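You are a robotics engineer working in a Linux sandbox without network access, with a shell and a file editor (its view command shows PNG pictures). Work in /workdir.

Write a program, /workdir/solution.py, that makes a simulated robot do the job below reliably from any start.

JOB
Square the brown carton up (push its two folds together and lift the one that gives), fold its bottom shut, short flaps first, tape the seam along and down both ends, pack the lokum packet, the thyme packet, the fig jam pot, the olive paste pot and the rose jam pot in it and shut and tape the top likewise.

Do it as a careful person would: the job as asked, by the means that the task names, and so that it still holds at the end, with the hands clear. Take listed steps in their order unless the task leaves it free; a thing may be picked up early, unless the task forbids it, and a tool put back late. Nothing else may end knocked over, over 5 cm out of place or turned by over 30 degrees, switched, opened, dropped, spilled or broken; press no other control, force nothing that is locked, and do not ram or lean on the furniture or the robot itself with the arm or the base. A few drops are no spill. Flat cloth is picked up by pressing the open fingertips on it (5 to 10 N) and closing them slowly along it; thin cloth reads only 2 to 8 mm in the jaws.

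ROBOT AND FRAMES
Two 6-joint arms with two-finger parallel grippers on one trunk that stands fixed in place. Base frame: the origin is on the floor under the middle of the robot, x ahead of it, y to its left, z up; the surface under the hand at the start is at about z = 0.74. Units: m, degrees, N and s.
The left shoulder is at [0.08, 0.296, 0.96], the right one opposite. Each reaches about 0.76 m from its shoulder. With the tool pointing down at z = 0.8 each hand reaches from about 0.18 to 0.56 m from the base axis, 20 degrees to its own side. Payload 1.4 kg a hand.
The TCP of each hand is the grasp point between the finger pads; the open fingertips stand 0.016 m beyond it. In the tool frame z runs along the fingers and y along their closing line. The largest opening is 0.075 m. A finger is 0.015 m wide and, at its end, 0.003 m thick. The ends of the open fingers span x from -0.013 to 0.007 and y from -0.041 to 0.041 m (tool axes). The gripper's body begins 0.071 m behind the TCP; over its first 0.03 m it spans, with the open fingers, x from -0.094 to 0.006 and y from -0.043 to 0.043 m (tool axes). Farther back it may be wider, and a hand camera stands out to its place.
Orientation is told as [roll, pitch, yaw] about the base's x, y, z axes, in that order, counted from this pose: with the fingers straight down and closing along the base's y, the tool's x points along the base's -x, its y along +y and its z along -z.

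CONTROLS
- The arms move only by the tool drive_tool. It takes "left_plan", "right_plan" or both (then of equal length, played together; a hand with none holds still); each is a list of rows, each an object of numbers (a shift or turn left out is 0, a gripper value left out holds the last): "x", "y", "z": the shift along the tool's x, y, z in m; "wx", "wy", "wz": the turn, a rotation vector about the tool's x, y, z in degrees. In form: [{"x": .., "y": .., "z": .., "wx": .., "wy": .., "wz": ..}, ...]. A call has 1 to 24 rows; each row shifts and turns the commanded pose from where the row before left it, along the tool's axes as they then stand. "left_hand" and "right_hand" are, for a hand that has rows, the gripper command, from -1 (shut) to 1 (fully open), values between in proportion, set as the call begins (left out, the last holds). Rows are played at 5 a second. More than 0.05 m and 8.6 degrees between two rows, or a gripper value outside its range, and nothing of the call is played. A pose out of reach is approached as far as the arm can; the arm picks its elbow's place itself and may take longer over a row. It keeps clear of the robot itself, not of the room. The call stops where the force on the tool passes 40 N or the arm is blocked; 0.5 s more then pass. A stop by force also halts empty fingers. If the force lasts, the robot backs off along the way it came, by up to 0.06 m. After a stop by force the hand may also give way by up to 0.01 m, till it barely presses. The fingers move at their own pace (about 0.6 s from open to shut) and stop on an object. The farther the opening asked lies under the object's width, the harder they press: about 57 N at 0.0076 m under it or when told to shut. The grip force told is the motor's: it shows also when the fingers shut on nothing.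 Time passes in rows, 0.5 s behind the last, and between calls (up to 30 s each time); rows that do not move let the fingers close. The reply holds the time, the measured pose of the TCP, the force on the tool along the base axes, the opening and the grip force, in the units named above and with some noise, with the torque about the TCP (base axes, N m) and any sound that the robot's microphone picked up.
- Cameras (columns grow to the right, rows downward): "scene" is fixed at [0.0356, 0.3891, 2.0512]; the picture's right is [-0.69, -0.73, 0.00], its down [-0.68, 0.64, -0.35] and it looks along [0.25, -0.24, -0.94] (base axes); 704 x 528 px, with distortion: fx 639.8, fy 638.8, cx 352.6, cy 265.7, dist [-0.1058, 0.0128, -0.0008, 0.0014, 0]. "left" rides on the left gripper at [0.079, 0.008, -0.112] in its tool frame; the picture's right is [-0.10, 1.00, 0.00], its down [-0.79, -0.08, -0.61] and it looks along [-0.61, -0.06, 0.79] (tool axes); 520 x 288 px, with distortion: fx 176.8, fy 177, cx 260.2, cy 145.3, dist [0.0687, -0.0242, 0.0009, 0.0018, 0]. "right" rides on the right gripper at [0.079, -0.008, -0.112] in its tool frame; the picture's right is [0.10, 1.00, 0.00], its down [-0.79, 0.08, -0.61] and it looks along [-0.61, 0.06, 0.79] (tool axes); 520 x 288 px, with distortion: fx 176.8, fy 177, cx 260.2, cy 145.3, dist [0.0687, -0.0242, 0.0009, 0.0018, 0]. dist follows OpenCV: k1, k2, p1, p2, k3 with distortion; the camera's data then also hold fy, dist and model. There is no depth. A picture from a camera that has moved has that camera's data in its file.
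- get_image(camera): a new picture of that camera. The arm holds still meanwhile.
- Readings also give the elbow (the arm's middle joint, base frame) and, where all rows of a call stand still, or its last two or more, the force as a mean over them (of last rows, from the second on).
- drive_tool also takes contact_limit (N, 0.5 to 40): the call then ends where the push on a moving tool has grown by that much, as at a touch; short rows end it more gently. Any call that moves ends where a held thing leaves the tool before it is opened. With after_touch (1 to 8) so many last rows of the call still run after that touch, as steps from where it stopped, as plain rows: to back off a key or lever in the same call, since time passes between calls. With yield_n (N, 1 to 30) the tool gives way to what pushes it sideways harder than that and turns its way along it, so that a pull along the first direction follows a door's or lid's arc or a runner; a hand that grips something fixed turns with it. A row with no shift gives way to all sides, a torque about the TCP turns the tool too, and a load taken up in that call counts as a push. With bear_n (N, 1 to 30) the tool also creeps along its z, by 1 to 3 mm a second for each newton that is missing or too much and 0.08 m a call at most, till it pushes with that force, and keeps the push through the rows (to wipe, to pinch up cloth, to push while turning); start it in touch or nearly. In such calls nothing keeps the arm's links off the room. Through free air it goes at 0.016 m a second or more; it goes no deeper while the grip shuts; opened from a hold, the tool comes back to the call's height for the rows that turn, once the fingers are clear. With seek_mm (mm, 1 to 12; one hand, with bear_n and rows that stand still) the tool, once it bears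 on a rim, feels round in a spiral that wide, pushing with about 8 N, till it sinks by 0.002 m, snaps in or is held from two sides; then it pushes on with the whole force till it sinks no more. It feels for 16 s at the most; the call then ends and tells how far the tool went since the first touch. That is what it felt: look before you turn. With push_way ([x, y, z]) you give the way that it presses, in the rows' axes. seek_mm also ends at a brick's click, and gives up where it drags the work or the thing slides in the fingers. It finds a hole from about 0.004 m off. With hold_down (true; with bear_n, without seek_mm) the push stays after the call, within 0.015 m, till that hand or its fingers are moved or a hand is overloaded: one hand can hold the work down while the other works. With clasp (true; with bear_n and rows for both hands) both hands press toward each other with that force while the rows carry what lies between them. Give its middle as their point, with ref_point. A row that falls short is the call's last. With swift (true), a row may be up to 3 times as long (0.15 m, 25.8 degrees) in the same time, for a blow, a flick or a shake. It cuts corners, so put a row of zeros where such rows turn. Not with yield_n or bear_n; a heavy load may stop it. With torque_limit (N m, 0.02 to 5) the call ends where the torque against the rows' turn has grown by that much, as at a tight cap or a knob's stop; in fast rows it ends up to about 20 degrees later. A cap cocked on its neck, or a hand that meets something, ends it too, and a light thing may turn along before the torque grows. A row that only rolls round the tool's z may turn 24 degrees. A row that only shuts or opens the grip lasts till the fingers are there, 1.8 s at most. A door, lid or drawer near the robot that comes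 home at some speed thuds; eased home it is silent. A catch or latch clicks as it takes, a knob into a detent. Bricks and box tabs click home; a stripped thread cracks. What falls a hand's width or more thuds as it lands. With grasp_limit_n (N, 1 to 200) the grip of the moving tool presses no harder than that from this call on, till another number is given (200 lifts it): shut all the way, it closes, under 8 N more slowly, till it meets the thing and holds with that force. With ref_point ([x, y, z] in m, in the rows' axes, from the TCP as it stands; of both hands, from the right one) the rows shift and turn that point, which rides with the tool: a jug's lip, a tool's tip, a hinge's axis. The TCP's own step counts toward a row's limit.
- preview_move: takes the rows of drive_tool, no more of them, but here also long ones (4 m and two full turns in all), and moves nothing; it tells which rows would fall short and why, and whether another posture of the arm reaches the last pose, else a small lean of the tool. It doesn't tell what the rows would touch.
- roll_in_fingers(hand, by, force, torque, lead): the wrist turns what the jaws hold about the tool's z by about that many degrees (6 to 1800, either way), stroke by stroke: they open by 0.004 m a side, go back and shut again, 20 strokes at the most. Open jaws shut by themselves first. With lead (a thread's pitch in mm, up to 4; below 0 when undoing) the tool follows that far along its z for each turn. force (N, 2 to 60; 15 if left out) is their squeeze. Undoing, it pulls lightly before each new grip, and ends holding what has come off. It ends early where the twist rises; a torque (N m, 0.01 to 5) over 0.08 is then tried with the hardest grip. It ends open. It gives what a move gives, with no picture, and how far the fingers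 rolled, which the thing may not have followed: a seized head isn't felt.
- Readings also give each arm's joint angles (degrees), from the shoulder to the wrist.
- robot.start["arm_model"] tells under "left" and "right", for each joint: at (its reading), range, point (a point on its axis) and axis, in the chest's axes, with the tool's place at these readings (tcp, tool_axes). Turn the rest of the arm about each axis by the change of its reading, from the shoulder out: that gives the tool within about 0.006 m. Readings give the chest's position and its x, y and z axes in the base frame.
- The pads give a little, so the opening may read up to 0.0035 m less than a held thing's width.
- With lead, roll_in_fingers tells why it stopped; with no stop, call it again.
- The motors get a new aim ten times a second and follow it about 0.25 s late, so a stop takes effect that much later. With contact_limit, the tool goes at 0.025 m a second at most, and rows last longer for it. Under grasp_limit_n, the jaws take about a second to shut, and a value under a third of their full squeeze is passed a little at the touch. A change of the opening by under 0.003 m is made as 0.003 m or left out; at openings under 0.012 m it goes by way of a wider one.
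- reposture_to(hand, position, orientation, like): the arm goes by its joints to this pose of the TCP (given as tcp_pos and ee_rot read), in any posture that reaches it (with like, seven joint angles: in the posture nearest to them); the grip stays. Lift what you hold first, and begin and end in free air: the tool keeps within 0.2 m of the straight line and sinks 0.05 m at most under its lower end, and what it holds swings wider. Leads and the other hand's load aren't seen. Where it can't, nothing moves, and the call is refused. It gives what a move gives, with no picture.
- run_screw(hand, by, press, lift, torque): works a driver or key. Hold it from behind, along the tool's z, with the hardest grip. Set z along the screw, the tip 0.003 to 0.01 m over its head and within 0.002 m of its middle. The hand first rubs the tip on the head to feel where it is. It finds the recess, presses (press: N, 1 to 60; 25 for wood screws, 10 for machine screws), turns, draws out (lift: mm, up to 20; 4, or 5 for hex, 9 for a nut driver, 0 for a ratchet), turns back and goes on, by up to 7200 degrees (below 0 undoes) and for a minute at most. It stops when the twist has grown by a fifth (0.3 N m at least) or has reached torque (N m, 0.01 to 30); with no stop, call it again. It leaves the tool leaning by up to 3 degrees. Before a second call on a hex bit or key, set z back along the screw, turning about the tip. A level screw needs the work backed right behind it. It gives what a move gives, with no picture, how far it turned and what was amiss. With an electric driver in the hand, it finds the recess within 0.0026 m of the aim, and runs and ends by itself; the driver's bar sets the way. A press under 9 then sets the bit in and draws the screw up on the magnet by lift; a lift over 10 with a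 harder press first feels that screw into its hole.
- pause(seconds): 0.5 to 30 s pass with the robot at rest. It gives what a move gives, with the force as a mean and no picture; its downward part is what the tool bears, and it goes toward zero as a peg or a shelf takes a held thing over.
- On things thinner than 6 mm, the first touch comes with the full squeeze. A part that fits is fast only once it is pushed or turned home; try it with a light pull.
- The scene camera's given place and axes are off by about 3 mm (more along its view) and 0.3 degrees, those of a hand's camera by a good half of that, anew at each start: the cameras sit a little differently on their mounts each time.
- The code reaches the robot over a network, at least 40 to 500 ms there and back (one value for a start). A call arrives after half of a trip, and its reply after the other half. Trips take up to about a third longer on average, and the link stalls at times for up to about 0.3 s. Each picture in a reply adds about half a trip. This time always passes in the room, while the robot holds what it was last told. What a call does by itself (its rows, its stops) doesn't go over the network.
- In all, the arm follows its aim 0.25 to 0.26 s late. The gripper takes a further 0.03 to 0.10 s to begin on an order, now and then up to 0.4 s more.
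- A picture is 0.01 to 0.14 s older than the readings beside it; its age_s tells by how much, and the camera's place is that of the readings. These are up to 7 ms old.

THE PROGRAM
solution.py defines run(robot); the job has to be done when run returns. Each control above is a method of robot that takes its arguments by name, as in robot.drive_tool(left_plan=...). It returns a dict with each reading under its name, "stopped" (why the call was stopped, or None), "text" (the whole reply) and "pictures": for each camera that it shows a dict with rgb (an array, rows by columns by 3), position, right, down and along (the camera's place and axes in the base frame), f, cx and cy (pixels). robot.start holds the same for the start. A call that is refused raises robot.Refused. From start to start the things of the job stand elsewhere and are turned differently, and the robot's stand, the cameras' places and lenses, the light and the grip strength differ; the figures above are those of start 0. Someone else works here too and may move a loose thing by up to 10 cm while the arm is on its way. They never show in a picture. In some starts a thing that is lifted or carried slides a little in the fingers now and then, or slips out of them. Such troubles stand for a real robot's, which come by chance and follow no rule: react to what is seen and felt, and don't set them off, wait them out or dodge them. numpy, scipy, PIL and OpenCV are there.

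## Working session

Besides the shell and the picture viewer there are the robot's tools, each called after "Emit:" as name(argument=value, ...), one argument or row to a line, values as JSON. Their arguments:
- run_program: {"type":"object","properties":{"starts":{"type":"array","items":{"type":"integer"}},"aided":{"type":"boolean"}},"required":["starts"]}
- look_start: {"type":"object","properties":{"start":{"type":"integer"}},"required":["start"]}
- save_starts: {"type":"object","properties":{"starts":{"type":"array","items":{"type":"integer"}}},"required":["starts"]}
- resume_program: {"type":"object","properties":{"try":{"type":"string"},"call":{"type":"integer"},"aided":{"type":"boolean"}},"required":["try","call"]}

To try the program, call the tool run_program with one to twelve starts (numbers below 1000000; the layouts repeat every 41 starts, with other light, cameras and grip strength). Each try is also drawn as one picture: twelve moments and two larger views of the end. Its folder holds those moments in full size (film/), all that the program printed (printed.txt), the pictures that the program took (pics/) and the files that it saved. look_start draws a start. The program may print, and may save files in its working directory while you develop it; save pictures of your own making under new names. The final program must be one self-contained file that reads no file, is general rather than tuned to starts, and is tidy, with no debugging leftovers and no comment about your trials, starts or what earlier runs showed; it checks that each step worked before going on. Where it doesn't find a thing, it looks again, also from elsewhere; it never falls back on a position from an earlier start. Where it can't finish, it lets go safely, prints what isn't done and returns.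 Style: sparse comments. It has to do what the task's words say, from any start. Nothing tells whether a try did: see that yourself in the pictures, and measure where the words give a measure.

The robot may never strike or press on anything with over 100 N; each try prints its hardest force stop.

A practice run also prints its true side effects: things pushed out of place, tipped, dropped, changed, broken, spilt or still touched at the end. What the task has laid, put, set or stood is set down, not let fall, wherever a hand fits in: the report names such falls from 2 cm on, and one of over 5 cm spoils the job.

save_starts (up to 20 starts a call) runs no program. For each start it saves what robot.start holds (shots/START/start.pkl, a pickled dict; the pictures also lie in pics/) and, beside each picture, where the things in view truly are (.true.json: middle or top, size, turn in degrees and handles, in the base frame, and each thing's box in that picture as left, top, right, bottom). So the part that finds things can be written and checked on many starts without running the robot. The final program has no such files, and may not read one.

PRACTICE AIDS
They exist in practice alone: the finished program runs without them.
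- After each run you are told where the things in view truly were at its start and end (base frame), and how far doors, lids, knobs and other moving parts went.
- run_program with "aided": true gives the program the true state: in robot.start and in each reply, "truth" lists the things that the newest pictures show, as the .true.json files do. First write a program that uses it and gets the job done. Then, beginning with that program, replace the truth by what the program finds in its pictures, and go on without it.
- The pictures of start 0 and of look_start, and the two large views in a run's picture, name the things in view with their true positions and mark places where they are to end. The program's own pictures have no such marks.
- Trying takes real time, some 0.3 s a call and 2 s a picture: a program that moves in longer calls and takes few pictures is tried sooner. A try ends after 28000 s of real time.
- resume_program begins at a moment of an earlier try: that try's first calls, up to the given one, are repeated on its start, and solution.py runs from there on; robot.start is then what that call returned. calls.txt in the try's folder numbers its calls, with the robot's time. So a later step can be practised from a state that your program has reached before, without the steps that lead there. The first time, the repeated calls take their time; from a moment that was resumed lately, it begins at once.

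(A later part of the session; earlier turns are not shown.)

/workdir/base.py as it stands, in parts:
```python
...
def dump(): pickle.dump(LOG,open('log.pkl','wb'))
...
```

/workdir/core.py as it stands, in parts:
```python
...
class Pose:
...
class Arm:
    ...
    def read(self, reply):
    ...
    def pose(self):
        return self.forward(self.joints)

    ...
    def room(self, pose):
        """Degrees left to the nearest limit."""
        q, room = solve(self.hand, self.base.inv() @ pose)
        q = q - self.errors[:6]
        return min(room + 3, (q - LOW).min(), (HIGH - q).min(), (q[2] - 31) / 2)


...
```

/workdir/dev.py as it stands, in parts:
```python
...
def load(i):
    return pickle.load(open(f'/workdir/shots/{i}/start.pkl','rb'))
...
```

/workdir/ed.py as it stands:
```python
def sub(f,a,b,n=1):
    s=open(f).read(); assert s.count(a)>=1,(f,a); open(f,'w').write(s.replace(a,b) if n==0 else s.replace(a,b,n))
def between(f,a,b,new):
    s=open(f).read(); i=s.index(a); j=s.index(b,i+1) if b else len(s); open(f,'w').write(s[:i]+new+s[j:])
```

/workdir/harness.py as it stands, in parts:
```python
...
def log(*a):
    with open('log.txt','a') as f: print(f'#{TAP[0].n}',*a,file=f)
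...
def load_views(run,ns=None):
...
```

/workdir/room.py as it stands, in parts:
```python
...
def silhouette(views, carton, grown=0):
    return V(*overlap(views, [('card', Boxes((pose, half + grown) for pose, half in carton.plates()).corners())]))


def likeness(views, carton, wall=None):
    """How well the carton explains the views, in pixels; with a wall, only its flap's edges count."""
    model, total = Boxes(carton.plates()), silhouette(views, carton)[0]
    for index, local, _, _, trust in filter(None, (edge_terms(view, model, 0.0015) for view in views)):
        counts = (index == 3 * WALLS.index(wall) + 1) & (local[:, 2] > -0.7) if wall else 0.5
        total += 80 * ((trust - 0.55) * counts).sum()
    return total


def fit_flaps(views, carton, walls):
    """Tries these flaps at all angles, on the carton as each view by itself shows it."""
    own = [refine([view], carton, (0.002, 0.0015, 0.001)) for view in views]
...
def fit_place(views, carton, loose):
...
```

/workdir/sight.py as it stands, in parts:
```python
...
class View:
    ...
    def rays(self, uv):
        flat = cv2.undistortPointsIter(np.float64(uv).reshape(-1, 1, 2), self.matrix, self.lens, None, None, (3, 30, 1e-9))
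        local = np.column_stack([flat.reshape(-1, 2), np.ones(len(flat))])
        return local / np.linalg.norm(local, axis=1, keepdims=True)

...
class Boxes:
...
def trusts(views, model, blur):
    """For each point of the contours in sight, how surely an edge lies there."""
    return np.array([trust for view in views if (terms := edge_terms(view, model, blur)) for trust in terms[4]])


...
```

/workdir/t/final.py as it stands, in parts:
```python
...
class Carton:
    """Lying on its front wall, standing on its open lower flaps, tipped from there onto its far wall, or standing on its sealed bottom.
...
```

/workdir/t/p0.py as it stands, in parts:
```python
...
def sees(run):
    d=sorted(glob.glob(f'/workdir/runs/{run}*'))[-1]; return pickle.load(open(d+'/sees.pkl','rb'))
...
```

```bash
cd /workdir && cat > t/p3.py <<'EOF'
import sys; sys.path.insert(0,'/workdir'); sys.path.insert(0,'/workdir/t')
from harness import *
import room, multiprocessing as mp
def parse(s):
    m=re.match(r'([os])\((\S+) (\S+) (\S+)\) (\d+) (\S+),(\S+),(\S+),(\S+)',s)
    return m and Carton({'o':'open','s':'sealed'}[m[1]],V(*map(float,m.groups()[1:]))*V(.001,.001,1,1,1,1,1,1))
def cases():
    out=[]
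    for d in sorted(glob.glob('/workdir/runs/08[3-7]*')):
        if not os.path.exists(d+'/shots.pkl'): continue
        L=open(d+'/log.txt').read().split('\n')
        for l in L:
            m=re.match(r'#(\d+) over .* true (.*)',l)
            if m and (t:=parse(m[2])) and t.flaps['front']>85: out.append((os.path.basename(d),int(m[1]),t))
            m=re.match(r'#(\d+) see check_flap (.*)',l)
            if m and (t:=parse(m[2])) and t.flaps['front']>30 and t.flaps['back']<70: out.append((os.path.basename(d),int(m[1]),t))
    return out
def tape_edges(views,c,half):
    tape=Boxes([(c.pose@Pose((0,0,WALL/2+CARD)),V(half,LONG/2,0.0002))])
    return 40*(trusts(views,tape,0.0015)-0.55).sum()
def one(a):
    run,n,t=a; views=load_views(run,[n-1,n]); shut=t.but(t.place+V(-.005,.005,-1),front=90,back=90,near=90,far=90); op=shut.but(front=45,back=53); r=[]
    for g in (shut,op):
        f=room.fit_place(views,g,()); r.append((room.likeness(views,f)-2*abs(f.state-g.state)[4:].sum(),f))
    return run,n,t.flaps['front']>85,r[0][0]-r[1][0],[tape_edges(views,r[0][1],h) for h in (.022,.024,.026)]
if __name__=='__main__':
    cv2.setNumThreads(1); C=cases(); print(len(C))
    with mp.Pool(2) as P: R=P.map(one,C,2)
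    pickle.dump(R,open('/tmp/p3.pkl','wb'))
    for shut in (True,False):
        S=sorted([r for r in R if r[2]==shut],key=lambda r:r[3]*(1 if shut else -1)); print('shut' if shut else 'open',len(S),np.percentile([r[3] for r in S],[0,10,50,90,100]).round(),np.percentile([r[4] for r in S],[0,10,50,90,100],axis=0).T.round().tolist())
        for r in S[:6]: print('  ',r[0],r[1],round(r[3]),np.round(r[4]))
EOF
time python t/p3.py
```

```text
83
shut 60 [ 105.  700. 1424. 2579. 3234.] [[-810.0, -169.0, 535.0, 825.0, 1015.0], [-650.0, -278.0, 583.0, 971.0, 1036.0], [-1212.0, -751.0, -450.0, -188.0, 151.0]]
   085_start85 1355 105 [ 542.  610. -362.]
   083_start33 805 159 [ 779.  927. -118.]
   083_start36 382 201 [-102.  145. -193.]
   084_start101 800 252 [1015.  984. -296.]
   085_start79 769 338 [ 601.  452. -524.]
   083_start28 855 665 [ 663.  693. -516.]
open 23 [-2800. -2530. -1804. -1232.  -635.] [[-1619.0, -1500.0, -816.0, -616.0, -583.0], [-1628.0, -1528.0, -938.0, -675.0, -542.0], [-1643.0, -1480.0, -1224.0, -611.0, -545.0]]
   084_start55 346 -635 [-816. -573. -583.]
   087_start62 332 -1061 [-1266. -1399. -1330.]
   087_start96 327 -1230 [ -639.  -739. -1189.]
   084_start37 270 -1238 [-898. -923. -833.]
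   085_start79 299 -1270 [-621. -663. -734.]
   084_start101 299 -1372 [-1619. -1628. -1318.]
real	0m23.917s
user	0m45.765s
sys	0m0.879s
```

```bash
cd /workdir && cat > t/p4.py <<'EOF'
import sys; sys.path.insert(0,'/workdir'); sys.path.insert(0,'/workdir/t')
from p3 import *
views=load_views('087_start62',[412,413]); shut=Carton('open',[.425,-.085,52,87,90,90,90,90])
for st in ([.425,-.085,52],[.425,-.084,52.6],[.424,-.085,54],[.435,-.097,55.3]):
  shut=shut.but(V(*st))
  for g in (shut,shut.but(front=45,back=53)):
    f=room.fit_place(views,g,()); print(f.state,room.likeness(views,f),2*abs(f.state-g.state)[4:].sum(),room.silhouette(views,f),tape_edges(views,f,.024))
EOF
python t/p4.py; grep -n 'over\b' runs/087_start62/log.txt | head; python - <<'EOF'
import pickle
S=pickle.load(open('/workdir/runs/087_start62/sees.pkl','rb'))
for s in S:
    if s['ns'][-1] in (352,349): print(s)
print([ (s['n'],s['camera']) for s in pickle.load(open('/workdir/runs/087_start62/shots.pkl','rb')) if 400<s['n']<430])
EOF
```

```text
[ 0.435 -0.097 55.255 87.421 90.    90.    90.    90.   ] 20243.162284732072 5.81687061185221e-07 [16818.249 24650.   ] 997.3113517775572
[ 0.434 -0.097 55.045 87.139 57.859 90.    59.073 90.   ] 20313.703161579193 37.8642306867833 [16501.646 25668.   ] 1034.7804099032667
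[ 0.435 -0.097 55.272 87.382 90.    90.    90.    90.   ] 20235.37166918535 1.1712289449405944e-06 [16817.796 24647.   ] 1007.9636440464179
[ 0.434 -0.097 55.003 87.002 57.875 90.    59.023 90.   ] 20255.590548512493 37.79640280907232 [16491.244 25705.   ] 1035.28845779214
[ 0.435 -0.097 55.258 87.422 90.    90.    90.    90.   ] 20241.056274674018 5.77816621216698e-07 [16817.896 24651.   ] 997.7213002986905
[ 0.434 -0.097 55.048 87.348 57.836 90.    59.098 90.   ] 20385.81004337528 37.86804393207511 [16508.402 25677.   ] 1028.8657846944827
[ 0.435 -0.097 55.256 87.422 90.    90.    90.    90.   ] 20243.39846053 5.839834216203599e-07 [16818.249 24650.   ] 996.9977538436074
[ 0.435 -0.097 55.195 87.345 47.628 90.    59.367 90.   ] 19020.708976291717 17.990133936312105 [16384.43 25700.  ] 1006.4222970167158
168:#413 over o(434 -97 55.1) 87 58,90,59,90 true o(431 -100 55.7) 87 90,90,90,90
170:#425 over o(435 -97 55.3) 87 58,88,90,92 true o(431 -100 55.7) 87 90,90,90,90
179:#466 over o(435 -97 55.3) 87 58,88,90,92 true o(431 -100 55.8) 87 90,90,90,90
188:#507 over o(435 -97 55.3) 87 58,88,90,92 true o(431 -100 55.8) 87 90,90,90,90
{'ns': [348, 349], 'pred': ('open', array([ 4.22240758e-01, -8.46210595e-02,  5.31854861e+01,  8.79523210e+01,
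        4.20123687e+01,  8.99999986e+01,  5.21007940e+01,  9.00000062e+01])), 'true': ('open', array([ 4.20497267e-01, -8.78792808e-02,  5.34918556e+01,  8.72000000e+01,
        4.54000000e+01,  8.95000000e+01,  5.33000000e+01,  8.93000000e+01])), 'loose': (), 'who': 'do/tape/hold_flaps', 'or_else': []}
{'ns': [351, 352], 'pred': ('open', array([ 4.23370646e-01, -8.45807975e-02,  5.27920388e+01,  8.79674807e+01,
        8.90000000e+01,  9.00000000e+01,  8.90000000e+01,  9.00000000e+01])), 'true': ('open', array([ 4.20704056e-01, -8.75522460e-02,  5.35684547e+01,  8.72000000e+01,
        8.87000000e+01,  9.00000000e+01,  9.03000000e+01,  9.00000000e+01])), 'loose': (), 'who': 'do/tape/hold_flaps', 'or_else': []}
[(412, 'scene'), (413, 'left'), (414, 'scene'), (415, 'left'), (416, 'right'), (424, 'scene'), (425, 'left'), (429, 'scene')]
```

```bash
cd /workdir && cat > t/e1.py <<'EOF'
import sys; sys.path.insert(0,'/workdir')
from ed import *
sub('room.py','''        total += 80 * ((trust - 0.55) * counts).sum()
    return total
''','''        total += 80 * ((trust - 0.55) * counts).sum()
    if not wall and min(carton.flaps.values()) > 85:
        tape = Boxes([(carton.pose @ Pose((WALL / 2 + CARD) * Z), V(0.0235, LONG / 2, 0.0002))])
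        total += max(0, 40 * (trusts(views, tape, 0.0015) - 0.55).sum())
    return total
''')
sub('room.py','''"""How well the carton explains the views, in pixels; with a wall, only its flap's edges count."""''','''"""How well the carton, and tape on a shut one, explain the views, in pixels; with a wall, only its flap's edges count."""''')
EOF
python t/e1.py && python t/p3.py && python t/p4.py | head -2; cat table.py
```

```text
83
shut 60 [ 313. 1148. 2061. 3051. 3927.] [[-810.0, -169.0, 529.0, 828.0, 1015.0], [-650.0, -278.0, 583.0, 971.0, 1036.0], [-1212.0, -753.0, -441.0, -188.0, 151.0]]
   083_start36 382 313 [-102.  145. -193.]
   085_start85 1355 855 [ 542.  610. -362.]
   083_start30 779 977 [  98.   45. -616.]
   087_start58 416 998 [-125.   80. -362.]
   087_start96 430 1075 [ -71. -442. -821.]
   085_start79 769 1104 [ 601.  452. -524.]
open 23 [-2800. -2530. -1804. -1232.  -635.] [[-1619.0, -1500.0, -816.0, -616.0, -583.0], [-1628.0, -1528.0, -938.0, -675.0, -542.0], [-1643.0, -1480.0, -1224.0, -611.0, -545.0]]
   084_start55 346 -635 [-816. -573. -583.]
   087_start62 332 -1061 [-1266. -1399. -1330.]
   087_start96 327 -1230 [ -639.  -739. -1189.]
   084_start37 270 -1238 [-898. -923. -833.]
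   085_start79 299 -1270 [-621. -663. -734.]
   084_start101 299 -1372 [-1619. -1628. -1318.]
[ 0.435 -0.097 55.255 87.421 90.    90.    90.    90.   ] 21320.872005761645 5.81687061185221e-07 [16818.249 24650.   ] 997.3113517775572
[ 0.434 -0.097 55.045 87.139 57.859 90.    59.073 90.   ] 20313.703161579193 37.8642306867833 [16501.646 25668.   ] 1034.7804099032667
from work import *

# ---------------------------------------------------------------- setting the table in order

ROLLER = V(0.142, -0.057, 0)
GUN_BALLS = np.array([[x, -0.023, 0, 0.019] for x in np.linspace(-0.14, -0.02, 6)]
                     + [[0.037 + 0.03 * cosd(a), 0.003 + 0.03 * sind(a), 0, 0.034] for a in range(0, 360, 60)]
                     + [[0.13, -0.047, -0.012, 0.022], [0.13, -0.047, 0.012, 0.022], [0.1, -0.04, 0, 0.03]])
HOLD = V(-0.003, 0, 0.006)
FLAT, FLAT_SPOTS = (0.122, 0.172), list(product((0, -0.04, 0.04), (0, -0.05, 0.05)))


def gun_grip(along, lean, flip, tilt=0):
    """The tool in the gun's axes; with a flip of 1 its camera faces the roller."""
    return tip_at(V(along, -0.023, -0.018), rx(tilt) @ axes(V(sind(lean), 0, -cosd(lean)), x=flip * X))


TAPING_GRIP = gun_grip(-0.045, 15, 1)


def carried(place, start, goal):
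    """Where a place gets to on a thing that goes from start to goal."""
    return place_of(on_table(*goal) @ on_table(*start).inv() @ on_table(*place))


def good_grips(name, place):
    """The ways to take a good, as azimuth and lean; a packet's azimuth counts from its length."""
    radial = heading(place[:2] - V(0.06, 0.3))
    return list(product(radial + np.arange(-105, 106, 15) if GOODS[name][2] else (0, 180), range(0, 36, 5)))


def good_grip(name, place, azimuth, lean):
    """Packets are taken beyond their middle, so that the hand stays clear of the carton's near wall."""
    _, half, is_round = GOODS[name]
    azimuth += place[2] * (not is_round)
    point = good_pose(name, place).p + (half[2] - 0.011) * Z + 0.018 * (not is_round) * rz(azimuth)[:, 0]
    return tip_at(point, leaning(azimuth, lean), HOLD)


class Tidier(Worker):
    def look_round(self):
        views = self.survey()
        self.front = find_front(views)
        leaflet = self.seek('leaflet', 'right', lambda views: find_leaflet(views, self.front), V(self.front + 0.42, -0.15), views)
        self.things['unknown'][1:], self.things['leaflet'] = [], leaflet_boxes(leaflet)
        self.rear = leaflet[0] + (leaflet[1] + 0.08) * np.tan(np.radians(leaflet[2]))
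        self.carton = flat_carton(self.seek('carton', 'right', find_flat, V(self.front + 0.2, -0.2), views))
        self.locate('tape gun', 'right', views, V(self.front + 0.25, -0.55), 0.27)
        self.locate('lokum packet', 'left', views, V(self.front + 0.28, 0.2), 0.36)
        self.ground = chart(views + self.find_goods(self.places['lokum packet'], GOODS, views), 'wood', 0)
        for place, half in [(self.carton.place, V(0.12, 0.17)), *((place, BULK[name]) for name, place in self.places.items())]:
            self.ground[covered(place, half + 0.012)] = 1
        del self.things['unknown']
        self.plan_spots()

    def find_goods(self, middle, names, views=()):
        """Finds the tray and these goods on it. Gives the new views that this took."""
        close = []
        for _ in range(2):
            self.watch('left', ring(V(*middle[:2], TABLE), 0.15, 0.03), 0.36, [view.pose.p for view in close])
            close += self.views('left')
        close += self.views('scene')
        self.locate('tray', 'left', [*views, *close], middle, 0.12)
        for name in names:
            self.locate(name, 'left', close, self.places['tray'], 0.13)
        return close

    def on_tray(self):
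        frame = on_table(*self.places['tray']).inv()
        return [name for name in GOODS if name in self.places and (abs(frame @ V(*self.places[name][:2], TABLE)) < TRAY).all()]

    def plan_spots(self):
        self.flat_spot = V(min(self.rear - 0.125, max(0.44, self.front + 0.155)), -0.09, 0)
        self.fold_spot = V(max(self.front + 0.09, 0.41), -0.12, 0)
        x, y, *turns = (np.interp(self.rear, (0.51, 0.55, 0.6), values) for values in (
            (0.38, 0.418, 0.422), (-0.065, -0.08, -0.08), (45, 55, 56), (39, 45, 46), (63, 58, 58)))
        self.tape_spots = {'open': V(x, y, turns[0]), 'sealed': V(x, y, turns[1])}
        self.turn_spot = V(x + 0.003, -0.11, turns[2])
        x = max(self.front + 0.075, 0.37)
        y = 0.3 - np.sqrt(0.467 ** 2 - (x - 0.06) ** 2)
        self.pack_spot = V(x, y, heading(V(x - 0.06, y - 0.3)) + 90)

    def spots(self, name, turns, skip=(), more=()):
        """Places for a thing on the bare table, clear of the others and of the work on the carton; the nearest first."""
        here, half = self.places[name], BULK[name]
        work = [(on_table(*self.flat_spot), V(0.135, 0.19, 0.1)), (on_table(*self.tape_spots['sealed']), V(0.09, 0.16, 0.1)),
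                (on_table(*self.pack_spot), V(0.085, 0.115, 0.1))]
        others, work = self.space(skip=('table', name, *skip)), Space([*work, *more])
        footprint = box_balls(Pose((0, 0, 0.01)), V(*half[:2], 0.001), 0.012)
        shifts = np.arange(-0.3, 0.31, 0.02)
        for shift in sorted(product(shifts, shifts, turns), key=lambda d: np.hypot(d[0], d[1]) + 0.0006 * abs(d[2])):
            balls = placed(on_table(*here + shift), footprint)
            if lookup(self.ground, (balls[None, :, 1::-1] - GRID[0, 0, 1::-1]) / CELL).clip(-0.5, 0.5).mean() > 0.36:
                if work.clearance(balls).min() > -0.004 and others.clearance(balls).min() > 0.002:
                    yield here + shift

    def lift(self, hand, name, balls, height):
        arm = self.arms[hand]
        self.homes.setdefault(name, self.places[name])
        self.taken[hand], self.held[hand], arm.carries = (name, self.places.pop(name), arm.aim.pose), balls, arm.width
        self.move(hand, arm.aim.pose + height * Z, speed=0.08)

    def put_down(self, hand):
        """Puts what the hand carries back where it took it."""
        arm, (name, place, pose) = self.arms[hand], self.taken[hand]
        self.travel(hand, pose + 0.08 * Z, skip=['tray'])
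        self.move(hand, pose + 0.012 * Z, speed=0.1)
        self.move(hand, pose, speed=0.03)
        self.unload(hand)
        self.places[name] = place
        self.move(hand, pose - 0.002 * Z, speed=0.03)
        self.rig.jaws(hand, max(0.06, arm.width + 0.016))
        self.move(hand, back(pose, 0.06) + 0.012 * Z, speed=0.1)

    def unload(self, hand):
        self.arms[hand].load, self.arms[hand].carries, self.held[hand] = None, 0, NOTHING
        return self.taken.pop(hand)[0]

    def regrip(self, name, goals, tip=0, place=None):
        """The ways to carry a good to one of the goals and to tip it back by an angle meanwhile, as `choose` takes them."""
        def aims(option):
            goal, spin, flip, lean, tilt = option
            at = (self.places[name] if place is None else place) + spin * Z
            start = good_pose(name, at, lie)
            take = tip_at(V(*start.p[:2], max(start.p[2], 2 * start.p[2] - TABLE - 0.026)), rz(at[2]) @ ry(lean) @ leaning(lie[1] + flip, 0) @ rx(tilt), HOLD)
            leave = good_pose(name, goals[goal], (lie[0] - tip, lie[1])) @ start.inv() @ take
            return [back(take, 0.06), take, take + 0.06 * Z, leave + 0.08 * Z, leave, back(leave, 0.06) + 0.012 * Z]

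        lie = self.lies[name]
        spins = range(0, 360, 20) if GOODS[name][2] and lie[0] != 90 and place is None else [0]
        leans = range(-45, 46, 15) if not tip else (10, 25) if lie[1] else tip / 2 + V(-15, -9, -3, 3, 9)
        options = list(product(range(len(goals)), spins, (0, 180), leans, (0,) if tip else (0, -15, 15, -30, 30)))
        return dict(hand='left', options=options, aims=aims, width=0.07, space=self.space('left', (name, 'tray'), TRUNK_AIR), ample=10,
                    cost=lambda option: 0.2 * option[0] + 0.05 * abs(option[3]) + 0.3 * abs(option[4]))

    def carry(self, name, goals, tip=0):
        """False if the hand has no way to."""
        def look():
            self.places[name] = fit_fallen(self.views('left'), name, self.lies[name], self.places[name])[0]
            self.note('refit', name)

        how = self.regrip(name, goals, tip)
        if self.choose(**how) is None:
            return False
        option = self.approach(look=look, **how)
        way = how['aims'](option)
        self.note('carry', name, option, goals[option[0]], tip)
        self.take_good(name, *way[:2])
        self.taken['left'] = name, goals[option[0]], way[4]
        self.put_down('left')
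        return True

    def take_good(self, name, before, pose):
        self.reach('left', before)
        self.reach('left', pose, 0.003)
        if not 0.024 < self.rig.jaws('left', 0, 12) < 0.052:
            raise Trouble(f'the {name} is not to be taken')
        self.lift('left', name, np.array([[*HOLD + 0.012 * Z, 0.035]]), 0.06)

    def pinch(self, hand, pose, width, least):
        """Shuts the fingers on a low thing; lower down if they miss it."""
        self.reach(hand, pose + 0.02 * Z)
        for depth in (0, 0.004, 0.008):
            self.reach(hand, pose - depth * Z, speed=0.04)
            if self.rig.jaws(hand, 0, 40) > least:
                return True
            self.note('pinch', depth)
            self.rig.jaws(hand, width)
        return False

    def slide(self, hand, name, goal, grips, grip, cost, width, least, along=()):
        """Pinches a loose thing and slides it to a place, in stages if need be, with the things along that stand on it."""
        def aims(option):
            way = self.slide_way(tuple(self.places[name]), tuple(goal), tuple(BULK[name]), (name, *along))[:option[0]]
            poses = [on_table(*place) @ grip(*option[1:]) for place in way]
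            return [poses[0] + 0.06 * Z, *poses, poses[-1] + 0.06 * Z]

        def look():
            before = self.places[name]
            self.locate(name, hand)
            for other in along:
                self.places[other] = carried(self.places[other], before, self.places[name])

        for attempt in range(6):
            miss = self.places[name] - goal
            if np.hypot(*miss[:2]) < 0.018 + 0.003 * attempt and abs(wrap(miss[2])) < 7 + 2 * attempt:
                return
            if attempt == 5:
                raise Trouble(f'the {name} does not get to its place')
            options = [(stops, *way) for stops, way in product((7, 6, 5, 4), grips())]
            way = aims(self.approach(hand, options, aims, width, look, space=self.space(hand, (name, *along)),
                                     cost=lambda option: cost(option[1:]) + (option[0] < 7) * (18 + 3 * attempt - option[0])))
            start = self.places[name]
            self.homes.setdefault(name, start)
            if self.pinch(hand, way[1] - 0.002 * min(attempt + 1, 2) * Z, width, least):
                hold = self.arms[hand].pose
                way = [pose + (hold.p - way[1].p) * Z for pose in way]
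                with suppress(Slipped):
                    self.follow(0.08, **{hand: [Aim(pose, 0.5 * Z) for pose in way[2:-1] + way[-2:-1]]})
                    self.move(hand, way[-2] + self.bias[hand] / 2)
                end = place_of(self.arms[hand].pose @ hold.inv() @ on_table(*start))
                for other in (name, *along):
                    self.places[other] = carried(self.places[other], start, end)
            self.rig.jaws(hand, width)
            self.move(hand, self.arms[hand].aim.pose + 0.06 * Z, speed=0.1)
            look()
            self.failed += [self.tried] * int(np.allclose(self.places[name], start, atol=V(0.005, 0.005, 2)))

    def slide_gun(self, goal):
        grips = list(product((-0.05, -0.08, -0.11), (10, 25, 35, 45), (-1, 1), (0, -10, -20, -30)))
        self.slide('right', 'tape gun', goal, lambda: grips, lambda *way: Pose(0.029 * Z) @ gun_grip(*way),
                   lambda way: 0.1 * way[1] - 0.7 * way[3], 0.06, 0.015)

    def slide_tray(self, goal):
        def grip(wall, lean, along, flip):
            return Pose(R=rz(wall)) @ tip_at(V(TRAY[wall % 180 // 90] - 0.002, along, 0.006), rx(lean) @ rz(90 * flip) @ DOWN)

        def grips():
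            frame, goods = on_table(*self.places['tray']), Space([TOP] + [(on_table(*self.places[name]), BULK[name]) for name in inside])
            ways = [(wall, lean, along * (TRAY[1 - wall % 180 // 90] - 0.025), flip) for wall in range(0, 360, 90)
                    for lean in range(-45, 46, 15) for along in (0, -0.5, 0.5, -1, 1) for flip in (1, -1)]
            return [way for way in ways if np.delete(goods.clearance(placed(frame @ grip(*way), hand_balls(0.024))), FINGERTIPS).min() > -0.003
                    and all(np.linalg.norm((frame @ grip(*way)).p[:2] - self.places[name][:2]) > 0.045 for name in inside)]

        inside = self.on_tray()
        self.slide('left', 'tray', goal, grips, grip, lambda way: 0.1 * abs(way[1]), 0.024, 0.0008, inside)

    def clear_tray(self):
        """Brings the goods, or else the next one, within reach and the tray out of the way, also of the left camera when the carton is turned over."""
        def can_take(name, at, azimuth, lean):
            pose = good_grip(name, at, azimuth, lean)
            return self.left.room(pose) > 8 and self.margin('left', [back(pose, 0.06), pose, pose + 0.06 * Z], 0.07, space) > 6

        def in_reach(place, names):
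            goods = {name: carried(self.places[name], self.places['tray'], place) for name in names}
            return all(any(can_take(name, at, *way) for way in good_grips(name, at) if way[1] in ((10, 30) if GOODS[name][2] else (0, 10, 20)))
                       for name, at in goods.items())

        space = Space([TOP, *TRUNK_AIR, *Carton('sealed', [*self.pack_spot, 90, 0, -39, 0, -39]).plates()])
        camera = [(on_table(*spot) @ Pose((0.2, 0.085, 0)), V(0.035, 0.045, 0.1)) for spot in (self.turn_spot, self.tape_spots['open'])]
        for count, goods in ((2, 5), (1, 5), (1, 1), (0, 5), (0, 1)):
            for place in self.spots('tray', range(-90, 91, 15), self.on_tray(), camera[:count]):
                if in_reach(place, self.on_tray()[:goods]):
                    return self.slide_tray(place)
        raise Trouble('there is no room for the tray')

    def drag(self, goal, height, spots, half):
        """Drags the carton along, without turning it, with the open fingertips pressed on it."""
        def aims(option):
            x, y, roll, lean = option
            way = self.slide_way(tuple(self.carton.place), (*goal[:2], self.carton.place[2]), half, ())
            poses = [on_table(*place) @ tip_at(V(x, y, height), leaning(roll, lean)) for place in way]
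            return [poses[0] + 0.07 * Z, *poses, poses[-1] + 0.05 * Z]

        options = [(*spot, roll, lean) for spot in spots for roll in range(0, 360, 30) for lean in (0, 15, 30)]
        for attempt in range(6):
            if np.hypot(*(self.carton.place - goal)[:2]) < 0.012 + 0.003 * attempt:
                return
            way = aims(self.approach('right', options, aims, 0.075, lambda: self.see('scene', 'right'),
                                     cost=lambda option: 100 * np.hypot(*option[:2]) + 0.15 * option[3]))
            self.move('right', way[1] + 0.012 * Z, speed=0.1)
            self.move('right', way[1], Aim(way[1], -8 * Z), speed=0.04, wait=1)
            touch = self.right.tip
            self.follow(0.07, 2.5, right=[Aim(pose, -8 * Z) for pose in way[2:-1] + way[-2:-1]])
            self.carton = self.carton.but(self.carton.place + (self.right.tip - touch) * V(1, 1, 0))
            self.move('right', Aim(self.right.pose, -4 * Z), self.right.pose + 0.07 * Z, speed=0.1)
            self.see('scene', 'right')
        raise Trouble('the carton does not get to its place')

    def spin_flat(self, goal):
        """Slides and turns the flat carton under the fingertips of both hands."""
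        def aims(hand, option):
            way = self.slide_way(tuple(self.carton.place), tuple(goal), FLAT, ())
            point = rz(-way[:, 2].mean()) @ V(0, 0.095 * SIDE[hand], 0.009)
            poses = [tip_at(on_table(*place) @ point, leaning(*option)) for place in way]
            return [poses[0] + 0.06 * Z, *poses, poses[-1] + 0.05 * Z]

        chosen = {}
        self.park('right')
        for hand in SIDE:
            options = list(product(-SIDE[hand] * np.arange(10, 91, 20), (10, 20, 30, 40)))
            space = self.space(hand, ['carton'], passing=aims('left', chosen['left']) if chosen else ())
            chosen[hand] = self.approach(hand, options, partial(aims, hand), 0, lambda: self.see('scene', hand), space=space,
                                         cost=lambda option: 0.2 * option[1] - 0.03 * abs(option[0]) + 3)
        ways = {hand: aims(hand, option) for hand, option in chosen.items()}
        self.rig.move(**{hand: way[1] + 0.012 * Z for hand, way in ways.items()}, speed=0.1)
        self.rig.move(**{hand: [way[1], Aim(way[1], -6 * Z)] for hand, way in ways.items()}, speed=0.04, wait=1)
        self.follow(0.07, 2.5, **{hand: [Aim(pose, -6 * Z) for pose in way[2:-1] + way[-2:-1]] for hand, way in ways.items()})
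        self.rig.move(**{hand: [Aim(arm.pose, -3 * Z), arm.pose + 0.06 * Z] for hand, arm in self.arms.items()}, speed=0.1)
        self.carton = self.carton.but(goal)
        self.see()

    def place_flat(self):
        """Brings the flat carton to its spot; one that lies askew is turned where there is room for that."""
        def worth(shift):
            gaps = [space.clearance(placed(on_table(*(self.flat_spot + shift)[:2], yaw), outline)).min() for yaw in np.linspace(yaws, 0, 7)]
            return min(*gaps, 0.008) - 0.1 * np.linalg.norm(shift)

        space, outline = self.space(skip=('table', 'carton')), box_balls(Pose((0, 0, 0.01)), V(*FLAT, 0.001), 0.012)
        for _ in range(8):
            yaws = wrap(self.carton.place[2])
            spot = self.flat_spot + max((V(x, y, 0) for x in np.arange(0, -0.11, -0.02) for y in (0, -0.02, -0.04)), key=worth)
            if abs(yaws) < 7:
                self.park('left')
                return self.drag(self.flat_spot, 0.008, FLAT_SPOTS, FLAT)
            if np.hypot(*(self.carton.place - spot)[:2]) > 0.04:
                self.park('left')
                self.drag(spot, 0.008, FLAT_SPOTS, FLAT)
            self.spin_flat(V(*spot[:2], self.carton.place[2] - 50 * np.sign(yaws)) if abs(yaws) > 60 else self.flat_spot + V(0, 0, self.carton.place[2] - yaws))
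        raise Trouble('the flat carton does not turn')
```

```bash
cd /workdir && sed -n 1,60p room.py | cut -c1-220; cat t/d2.py; cat t/d1.py; grep -n -E 'lie|DROP|RETRY|carry|refit|loc ' runs/087_start96/log.txt | cut -c1-200 | tail -32
```

```text
from eyes import *

# ---------------------------------------------------------------- the things on the table

TRAY = V(0.135, 0.075, 0.008)
# Colour, half sizes, and whether it is round.
GOODS = {
    'lokum packet': ('purple', V(0.04, 0.023, 0.015), False),
    'thyme packet': ('yellow', V(0.035, 0.022, 0.017), False),
    'fig jam pot': ('amber', V(0.023, 0.023, 0.0215), True),
    'olive paste pot': ('green', V(0.023, 0.023, 0.0215), True),
    'rose jam pot': ('white', V(0.023, 0.023, 0.0215), True),
}
# The colour of a pot's body, by that of its lid.
FILLINGS = {'amber': 'fig', 'green': 'olive', 'white': 'pink'}
UPRIGHT = (0, 0)
# Half the length, half the width, and the height.
BULK = {'tray': V(0.135, 0.075, 0.012), 'tape gun': V(0.154, 0.065, 0.058),
        **{name: half * V(0.88, 0.88, 2) + 0.004 * Z if is_round else half * V(1, 1, 2) + 0.004 * Z for name, (_, half, is_round) in GOODS.items()}}


def find_front(views):
    """The table's front edge."""
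    votes = chart(views, 'wood', 0)[:, abs(GRID[0, :, 1] + 0.3) < 0.35]
    return GRID[np.cumsum(np.percentile(votes, 70, axis=1))[:80].argmin(), 0, 0]


def leaflet_face(x):
    return [(on_table(*x) @ Pose(R=ry(-61)) @ Pose((0.152, 0, 0)), V(0.152, 0.212, 0.001))]


def leaflet_boxes(x):
    return [(leaflet_face(x)[0][0], V(0.156, 0.216, 0.005)), (on_table(*x) @ Pose((0.13, 0, 0)), V(0.08, 0.216, 0.09))]


def find_leaflet(views, front):
    def foot(u, v):
        return patch(u - 0.012, v, 0.012, 0.21) - 0.5 * patch(u + 0.012, v, 0.012, 0.21) - 0.5 * patch(u - 0.004, abs(v) - 0.23, 0.008, 0.016)

    x, score = search([(chart(views, 'pale', 0), foot)], range(-36, 37, 4), abs(GRID[..., 0] - front - 0.42) < 0.2)
    x = climb(lambda x: overlap(views, [('pale', Boxes(leaflet_face(x)).corners())])[0], x, (0.004, 0.008, 2), 1)[0]
    return fit_edges(views, leaflet_face, x, V(0.01, 0.02, 3)) if score > 0.3 else None


def gun_parts(pose):
    return [('pink', [pose @ (CORNERS * V(0.064, 0.011, 0.015) + V(-0.086, -0.023, 0))]),
            ('pink', [pose @ ring(V(0.037, 0.003, 0), 0.036, 0.025)])]


def lying_gun(x):
    return on_table(*x) + 0.029 * Z


def find_gun(views, allowed):
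    red, warm = chart(views, 'red', 0.045), chart(views, 'warm', 0.05)
    x, score = search([(red, lambda u, v: patch(u + 0.086, v + 0.023, 0.06, 0.011, 0.012) + 0.5 * spot(u - 0.037, v - 0.003, 0.036, 0.016)),
                       (warm, lambda u, v: spot(u - 0.037, v - 0.003, 0.053, 0.016))], range(-180, 180, 6), allowed)
    if score < 0.25:
        return None
    starts = [x + rz(x[2]) @ V(along, 0, 0) for along in (0, 0.045, -0.045, 0.09, -0.09)]
import sys; sys.path.insert(0,'/workdir')
exec(open('/workdir/t/d1.py').read().split("run=sys.argv")[0])
f=Fake(34); job=begin(f,Dry); f.job=job; old=restore('085_start96','6')[0]
for a in 'front rear things carton places homes ground'.split(): setattr(job,a,getattr(old,a))
[(a.calibrate(old.arms[h].errors),a.restart()) for h,a in job.arms.items()]
job.eyes.scene=old.eyes.scene; job.plan_spots(); job.carton=job.carton.but(job.pack_spot-.16*Y,near=-39,far=-39); job.acts=[]; job.nl=None
name='thyme packet'; job.homes[name]=job.places[name]; job.places[name]=V(.504,.249,117.6); job.lies[name]=(90,0)
job.park('left'); job.park('right')
clear=job.space(skip=('table',name))
for sh in product((0, 0.04, -0.03), (0.08, 0.04, 0.12, 0)):
    out=[]
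    for yaw in range(0,360,30):
        place=V(*job.pack_spot[:2],0)+V(*sh,yaw); how=job.regrip(name,[place],84,place)
        out.append(round(max(job.margin('left',how['aims'](o),.07,how['space']) for o in how['options'])))
    print(sh,mm(clear.clearance(box_balls(on_table(*place) + 0.01 * Z, V(0.035, 0.035, 0.001), 0.012)).min()),out)
how=job.regrip(name,[job.places[name]],0)
print(sorted([(round(job.margin('left',how['aims'](o),.07,how['space'])),o) for o in how['options']])[-8:])
for nm,lie in (('thyme packet',(90,0)),('fig jam pot',(90,0))):
  job.lies[nm]=lie
  for place in (V(.393,.093,60),V(.363,.093,30),V(.363,.093,45)):
    how=job.regrip(nm,[place],84,place)
    for o in sorted(how['options'],key=lambda o:-job.margin('left',how['aims'](o),.07,how['space']))[:2]:
        out=[]
        for a in how['aims'](o):
            B=job.balls('left',a,.07); c=how['space'].clearance(B); c[FINGERTIPS]=9; out.append((round(job.left.room(a)),mm(c.min()),int(c.argmin()),mm(B[c.argmin(),:3])))
        print(nm[:3],place,o,*[str(x).replace(' ','') for x in out])
import sys; sys.path.insert(0,'/workdir')
import dry; from dry import *
import table
Rig.move=dry._move
def fast(g,left=None,right=None,**k):
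    for h,w in (('left',left),('right',right)):
        if w is not None:
            w=w[-1] if isinstance(w,list) else w; a=g.arms[h]; a.aim=w if isinstance(w,Aim) else Aim(w)
            a.q=a.command(a.aim,a.wanted,a.drag)[1]; a.wanted=a.q.copy()
            if h in k.get('grip',{}):
                a.width=k['grip'][h]
                if a.width==0 and 'grasp_limit_n' in k: a.width=next((WIDTH[k] for k in who().split('/')[::-1] if k in WIDTH),0)
    return True
Rig.move=fast
Dry.look_for=lambda s,n:None; Dry.views=lambda s,*a:[]
table.fit_fallen=lambda v,n,l,x:(x,0,0)
def note(s,*w):
    if w[0]=='carry':
        s.acts.append(f'tip{w[2][3]}' if w[4] else 'carry'); l=s.lies[w[1]]
        if w[4]: s.nl=(l[0]-90,0)
Dry.note=note
_pd=Dry.put_down
def pd(s,h):
    n=s.taken[h][0]; _pd(s,h)
    if s.nl: s.lies[n]=s.nl; s.nl=None
Dry.put_down=pd
run=sys.argv[1]; rng=np.random.default_rng(int(sys.argv[2])); res=[]
for k in range(int(sys.argv[3])):
    f=Fake(34); job=begin(f,Dry); f.job=job; old=restore(run,'6')[0]
    for a in 'front rear things carton places homes ground'.split(): setattr(job,a,getattr(old,a))
    [(a.calibrate(old.arms[h].errors),a.restart()) for h,a in job.arms.items()]; job.eyes.scene=old.eyes.scene; job.plan_spots(); job.carton=job.carton.but(job.pack_spot,near=-39,far=-39); job.acts=[]; job.nl=None
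    names=list(SLOTS); i=rng.integers(5); name=names[i]
    for n in names[:i]: del job.places[n]
    job.homes[name]=home=job.places[name]
    while True:
        x=home+(job.pack_spot-home)*rng.uniform(0,.8)+V(*rng.normal(0,.04,2),0); x[2]=rng.uniform(-180,180)
        if job.space(skip=('table','tray',name)).clearance(np.array([[*x[:2],TABLE+.02,.03]]))[0]>0 and x[0]>job.front+.03 and not (abs(job.carton.frame.inv()@V(*x[:2],TABLE))<(.08,.11,1)).all(): break
    lie=[(0,0),(90,0),(90,0),(180,0) if 'pot' in name else (90,90)][rng.integers(4)]
    job.places[name],job.lies[name],job.lost[name]=x,lie,.15; t0=time.time()
    job.park('left'); job.park('right')
    try: job.retrieve(name); r='ok'
    except Trouble as e: r='FAIL '+str(e)[-30:]+' now '+xyw(job.places.get(name))+str(job.lies[name])
    print(run[-7:],name[:3],xyw(x),lie,*job.acts,r,round(time.time()-t0),flush=True)
4:#61 loc lokum (568 -61 88.0) err (5 3 1.0)  
5:#61 loc thyme (571 59 88.0) err (3 5 4.0)  
6:#61 loc fig j (489 -89 88.0) err (3 5 0.0)  
7:#61 loc olive (491 -9 88.0) err (3 5 0.0)  
8:#61 loc rose  (494 71 88.0) err (3 4 0.0)  
11:#64 loc tray (530 5 88.0) err (1 3 0.7)  
13:#81 loc tray (506 220 161.0) err (4 1 -0.1)  
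76:#330 loc tape  (595 -640 -13.0) err (4 11 0.0)  
78:#349 loc tape  (484 -616 25.0) err (1 8 0.2)  
79:#353 loc tape  (484 -616 25.0) err (1 6 0.8)  
214:#536 loc lokum (580 237 161.0) err (4 6 1.0)  
218:#546 DROP lokum packet [458, 87, 879]
220:#551 RETRY dropped on purpose pack_good:712/take_good:76 s(385 -32 45.5) 93 -1,-38,1,-37 [('lokum packet', [492, 98, 763], 162.0, 90)]
223:#571 lie lokum spot [-22, 8] (90, 90) (3 6 -108.0) [0.9  0.71] true [492, 98, 763] tilt 90 yaw 162.0 
227:#598 lie lokum spot [30, -12] (90, 90) (3 5 72.0) [0.87 0.66] true [492, 98, 763] tilt 90 yaw 162.0 
228:#601 RETRY the fallen lokum packet is not to be set upright pack_good:702/retrieve:653 s(392 -219 46.1) 93 -1,-38,1,-37 []
231:#620 lie lokum spot [30, -8] (90, 90) (3 5 72.0) [0.87 0.65] true [492, 98, 763] tilt 90 yaw 162.0 
232:#623 RETRY the fallen lokum packet is not to be set upright pack_good:702/retrieve:653 s(392 -219 46.1) 93 -1,-38,1,-37 []
235:#642 lie lokum spot [-22, 4] (90, 90) (4 4 73.8) [0.88 0.68] true [492, 98, 763] tilt 90 yaw 162.0 
236:#645 RETRY the fallen lokum packet is not to be set upright pack_good:702/retrieve:653 s(392 -219 46.1) 93 -1,-38,1,-37 []
239:#665 lie lokum spot [30, -8] (90, 90) (2 5 72.2) [0.86 0.66] true [492, 98, 763] tilt 90 yaw 162.0 
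240:#668 RETRY the fallen lokum packet is not to be set upright pack_good:702/retrieve:653 s(392 -219 46.1) 93 -1,-38,1,-37 []
247:#700 loc thyme (464 269 162.0) err (5 4 -1.0)  
260:#724 loc fig j (582 150 162.0) err (1 4 0.0)  
274:#750 loc olive (487 184 140.0) err (3 9 0.0)  
275:#753 loc olive (487 184 140.0) err (1 8 0.0)  
288:#775 loc rose  (429 198 162.0) err (3 6 0.0)  
344:#909 loc tape  (489 -617 25.0) err (0 7 1.0)  
447:#997 loc tape  (493 -618 26.0) err (1 9 0.1)  
449:#1017 loc tape  (592 -636 -13.0) err (5 10 0.6)  
456:#1052 loc tray (503 214 162.0) err (2 1 0.8)  
458:#1071 loc tray (534 2 90.0) err (1 3 0.8)  
```

```bash
cd /workdir && grep -h -E ' lie .*\(90, 90\)' runs/0[78]*/log.txt | wc -l; grep -l -E ' lie .*\(90, 90\)' runs/0[78]*/log.txt; grep -E ' (lie|carry) ' runs/08*/log.txt | sed 's/runs.//; s/.log.txt//; s/np.float64//g' | cut -c1-150 | awk '{k=$1; sub(/:.*/,"",k); print}' | grep -v 087_start96 | tail -70; grep -n -B1 -A8 'def good_pose' room.py; grep -n -A14 'def find_lie' room.py
```

```text
14
runs/085_start85/log.txt
runs/087_start58/log.txt
runs/087_start96/log.txt
085_start85:#925 lie olive spot [3, 0] (90, 0) (-5 3 -38.2) [0.18 0.55] true [423, 70, 762] tilt 90 yaw 44.0 
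085_start85:#952 lie olive spot [-1, -4] (90, 0) (-3 2 -63.2) [0.38 0.56] true [423, 70, 762] tilt 90 yaw 44.0 
085_start85:#956 opt carry [0, 0, 0, 0, 0]
085_start85:#956 carry olive paste pot (0, 0, 0, 0, 0) [ 0.381  0.081 30.   ] 0
085_start85:#979 lie olive spot [-11, 0] (90, 0) (-5 3 14.3) [0.55 0.59] true [381, 102, 763] tilt 90 yaw -60.0 
085_start85:#981 opt carry [0, 0, 0, 0, 0]
085_start85:#981 carry olive paste pot (0, 0, 0, 0, 0) [ 0.381  0.081 30.   ] 0
085_start85:#1004 lie olive spot [1, 5] (90, 0) (-6 2 14.1) [0.56 0.58] true [389, 85, 763] tilt 90 yaw 122.0 
085_start85:#1008 opt carry [0, 0, 0, 0, 0]
085_start85:#1008 carry olive paste pot (0, 0, 0, 0, 0) [ 0.381  0.081 30.   ] 0
085_start85:#1032 lie olive spot [-8, -1] (90, 0) (-7 1 22.0) [0.57 0.61] true [386, 87, 762] tilt 90 yaw 120.0 
085_start85:#1035 opt carry [0, 0, 0, 0, 0]
085_start85:#1035 carry olive paste pot (0, 0, 0, 0, 0) [ 0.381  0.081 30.   ] 0
085_start85:#1057 lie olive spot [-8, 2] (90, 0) (-7 -2 389.0) [0.55 0.57] true [390, 88, 762] tilt 90 yaw 119.0 
085_start85:#1060 opt carry [0, 0, 0, 33, 0]
085_start85:#1060 carry olive paste pot (0, 0, 0, 33, 0) [ 0.381  0.081 30.   ] 84
085_start85:#1083 lie olive spot [-5, -2] (0, 0) (-5 1 -0.0) [0.52 0.54] true [391, 84, 761] tilt 0 yaw 44.0 
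085_start85:#1085 opt carry [0, 0, 0, -15, 0]
085_start85:#1085 carry olive paste pot (0, 0, 0, -15, 0) [ 0.515  0.206 -1.714] 0
085_start85:#1121 lie olive spot [-6, -5] (0, 0) (-7 -1 0.0) [0.73 0.71] true [528, 207, 765] tilt 0 yaw 43.0 
085_start96:#596 lie lokum spot [29, 6] (0, 0) (3 5 162.8) [0.95 0.84] true [581, 240, 759] tilt 0 yaw 163.0 
085_start96:#646 lie lokum spot [33, 3] (0, 0) (3 5 161.3) [0.93 0.84] true [577, 243, 759] tilt 0 yaw 161.0 
086_start96:#567 lie thyme spot [-6, 1] (90, 0) (4 3 116.1) [0.92 0.78] true [500, 245, 779] tilt 90 yaw 125.0 
086_start96:#595 lie thyme spot [-2, -27] (90, 0) (4 4 117.7) [0.83 0.85] true [500, 245, 779] tilt 90 yaw 125.0 
086_start96:#617 lie thyme spot [-2, -27] (90, 0) (4 4 117.5) [0.83 0.83] true [500, 245, 779] tilt 90 yaw 125.0 
086_start96:#639 lie thyme spot [-2, -27] (90, 0) (4 3 117.5) [0.85 0.85] true [500, 245, 779] tilt 90 yaw 125.0 
086_start96:#661 lie thyme spot [-2, -27] (90, 0) (4 4 117.6) [0.85 0.85] true [500, 245, 779] tilt 90 yaw 125.0 
087_start43:#697 lie rose  spot [5, 19] (90, 0) (-4 5 251.5) [0.58 0.57] true [545, 23, 763] tilt 90 yaw -11.0 
087_start43:#724 lie rose  spot [5, 11] (90, 0) (-3 5 254.4) [0.7  0.58] true [545, 23, 763] tilt 90 yaw -11.0 
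087_start43:#727 opt carry [0, 0, 180, 0, 15]
087_start43:#727 carry rose jam pot (0, 0, 180, 0, 15) [ 0.37   0.031 30.   ] 0
087_start43:#752 lie rose  spot [-15, -6] (90, 0) (-5 1 33.4) [0.53 0.71] true [369, 28, 763] tilt 90 yaw 120.0 
087_start43:#754 opt carry [5.0, 0.0, 0.0, 33.0, 0.0]
087_start43:#754 carry rose jam pot (5, 0, 0, (33.0), 0) [  0.37    0.031 240.   ] 84
087_start43:#777 lie rose  spot [-3, -4] (0, 0) (-3 1 0.0) [0.59 0.69] true [369, 30, 761] tilt 0 yaw -74.0 
087_start43:#779 opt carry [0, 60, 180, 45, -15]
087_start43:#779 carry rose jam pot (0, 60, 180, 45, -15) [ 0.637  0.183 87.258] 0
087_start43:#802 lie rose  spot [9, 0] (0, 0) (-3 2 0.0) [0.55 0.79] true [645, 174, 765] tilt 0 yaw -43.0 
087_start46:#499 lie lokum spot [-31, -16] (0, 0) (-2 -3 199.1) [0.91 0.76] true [517, 326, 759] tilt 0 yaw 18.0 
087_start47:#549 lie thyme spot [23, -42] (90, 0) (-3 2 -17.7) [0.83 0.89] true [563, 192, 779] tilt 90 yaw 58.0 
087_start47:#578 lie thyme spot [-1, 2] (90, 0) (-3 2 161.9) [0.9  0.88] true [563, 192, 779] tilt 90 yaw 58.0 
087_start47:#580 opt carry [0.0, 0.0, 180.0, 36.5, 0.0]
087_start47:#580 carry thyme packet (0, 0, 180, (36.5), 0) [ 0.37   0.031 30.   ] 55
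087_start47:#605 lie thyme spot [18, 9] (0, 0) (-4 3 210.3) [0.75 0.88] true [368, 29, 757] tilt 0 yaw -150.0 
087_start47:#607 opt carry [0, 0, 180, 15, -15]
087_start47:#607 carry thyme packet (0, 0, 180, 15, -15) [  0.541   0.164 144.044] 0
087_start47:#630 lie thyme spot [-26, 7] (0, 0) (-3 1 145.4) [0.88 0.85] true [544, 159, 761] tilt 0 yaw 145.0 
087_start47:#731 lie olive spot [14, -15] (0, 0) (-4 2 0.0) [0.82 0.84] true [536, 209, 765] tilt 0 yaw -31.0 
087_start52:#548 lie thyme spot [12, 8] (90, 0) (3 1 -22.1) [0.81 0.8 ] true [426, 70, 775] tilt 90 yaw -132.0 
087_start52:#575 lie thyme spot [0, 8] (90, 0) (5 -0 150.3) [0.81 0.73] true [426, 70, 775] tilt 90 yaw -132.0 
087_start52:#577 opt carry [5.0, 0.0, 180.0, 12.5, 0.0]
087_start52:#577 carry thyme packet (5, 0, 180, (12.5), 0) [  0.37    0.031 240.   ] 55
087_start52:#598 lie thyme spot [-1, -20] (0, 0) (4 2 61.7) [0.85 0.82] true [371, 38, 757] tilt 0 yaw 61.0 
087_start52:#601 opt carry [0, 0, 180, 45, 0]
087_start52:#601 carry thyme packet (0, 0, 180, 45, 0) [  0.455   0.211 174.534] 0
087_start52:#621 lie thyme spot [24, -11] (0, 0) (6 -0 -5.4) [0.85 0.86] true [462, 209, 761] tilt 0 yaw 174.0 
087_start56:#544 lie lokum spot [-26, -7] (0, 0) (5 -1 170.9) [0.87 0.61] true [440, 193, 763] tilt 21 yaw -8.0 
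087_start56:#575 lie lokum spot [-26, -5] (0, 0) (5 0 -9.6) [0.89 0.66] true [440, 191, 762] tilt 20 yaw -9.0 
087_start58:#570 lie thyme spot [14, 15] (90, 90) (-2 4 -50.4) [0.87 0.7 ] true [432, 95, 762] tilt 90 yaw -141.0 
087_start58:#597 lie thyme spot [-18, -13] (90, 90) (-1 1 127.8) [0.8  0.76] true [432, 95, 762] tilt 90 yaw -141.0 
087_start58:#600 opt carry [0, 0, 180, 25, 0]
087_start58:#600 carry thyme packet (0, 0, 180, 25, 0) [0.37  0.031 0.   ] 55
087_start58:#621 lie thyme spot [-4, -18] (90, 90) (-2 4 -1.2) [0.83 0.81] true [386, 28, 762] tilt 90 yaw 90.0 
087_start58:#623 opt carry [0, 0, 180, 10, 0]
087_start58:#623 carry thyme packet (0, 0, 180, 10, 0) [0.37  0.031 0.   ] 55
087_start58:#642 lie thyme spot [-6, -18] (0, 0) (-3 3 88.2) [0.76 0.74] true [348, 28, 757] tilt 0 yaw 88.0 
087_start58:#644 opt carry [0, 0, 180, 0, 15]
087_start58:#644 carry thyme packet (0, 0, 180, 0, 15) [  0.585   0.238 -83.756] 0
087_start58:#665 lie thyme spot [-6, -21] (0, 0) (-3 2 96.4) [0.83 0.84] true [588, 243, 761] tilt 0 yaw -84.0 
087_start62:#416 RETRY the tape does not lie right tape:487 o(431 -100 55.7) 87 90,90,90,90 []
77-
78:def good_pose(name, x, lie=UPRIGHT):
79-    """A good at a place, tipped forward by its lie's first angle after being spun by the second."""
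80-    R = ry(lie[0]) @ rz(lie[1])
81-    return on_table(*x) @ Pose((0.003 + abs(R[2]) @ GOODS[name][1]) * Z, R)
82-
83-
84-def find_good(views, name, allowed):
85-    colour, half, is_round = GOODS[name]
86-    votes = ndi.grey_closing(chart(views, colour, 0.002 + 2 * half[2] if is_round else 1.5 * half[2]), 5)
114:def find_lie(views, name, x):
115-    """How a fallen good lies, with the fit for that."""
116-    if GOODS[name][2]:
117-        guesses = [(UPRIGHT, 0), ((180, 0), 0), *product([(90, 0)], range(0, 360, 45))]
118-    else:
119-        guesses = product((UPRIGHT, (90, 0), (90, 90)), (0, 45, 90, 135))
120-    return max(((lie, *fit_fallen(views, name, lie, V(*x[:2], yaw))) for lie, yaw in guesses), key=lambda fit: fit[2])
121-
122-
123-def spot_fallen(views, name, allowed, screen):
124-    colour = GOODS[name][0]
125-    votes = chart(views, (colour, FILLINGS.get(colour, colour)), 0.025, screen, ndi.binary_dilation(allowed, iterations=10))
126-    return search([(votes, lambda u, v: spot(u, v, 0.02, 0.03) + patch(u, v, 0.016, 0.016))], [0], allowed)[0]
127-
128-
```

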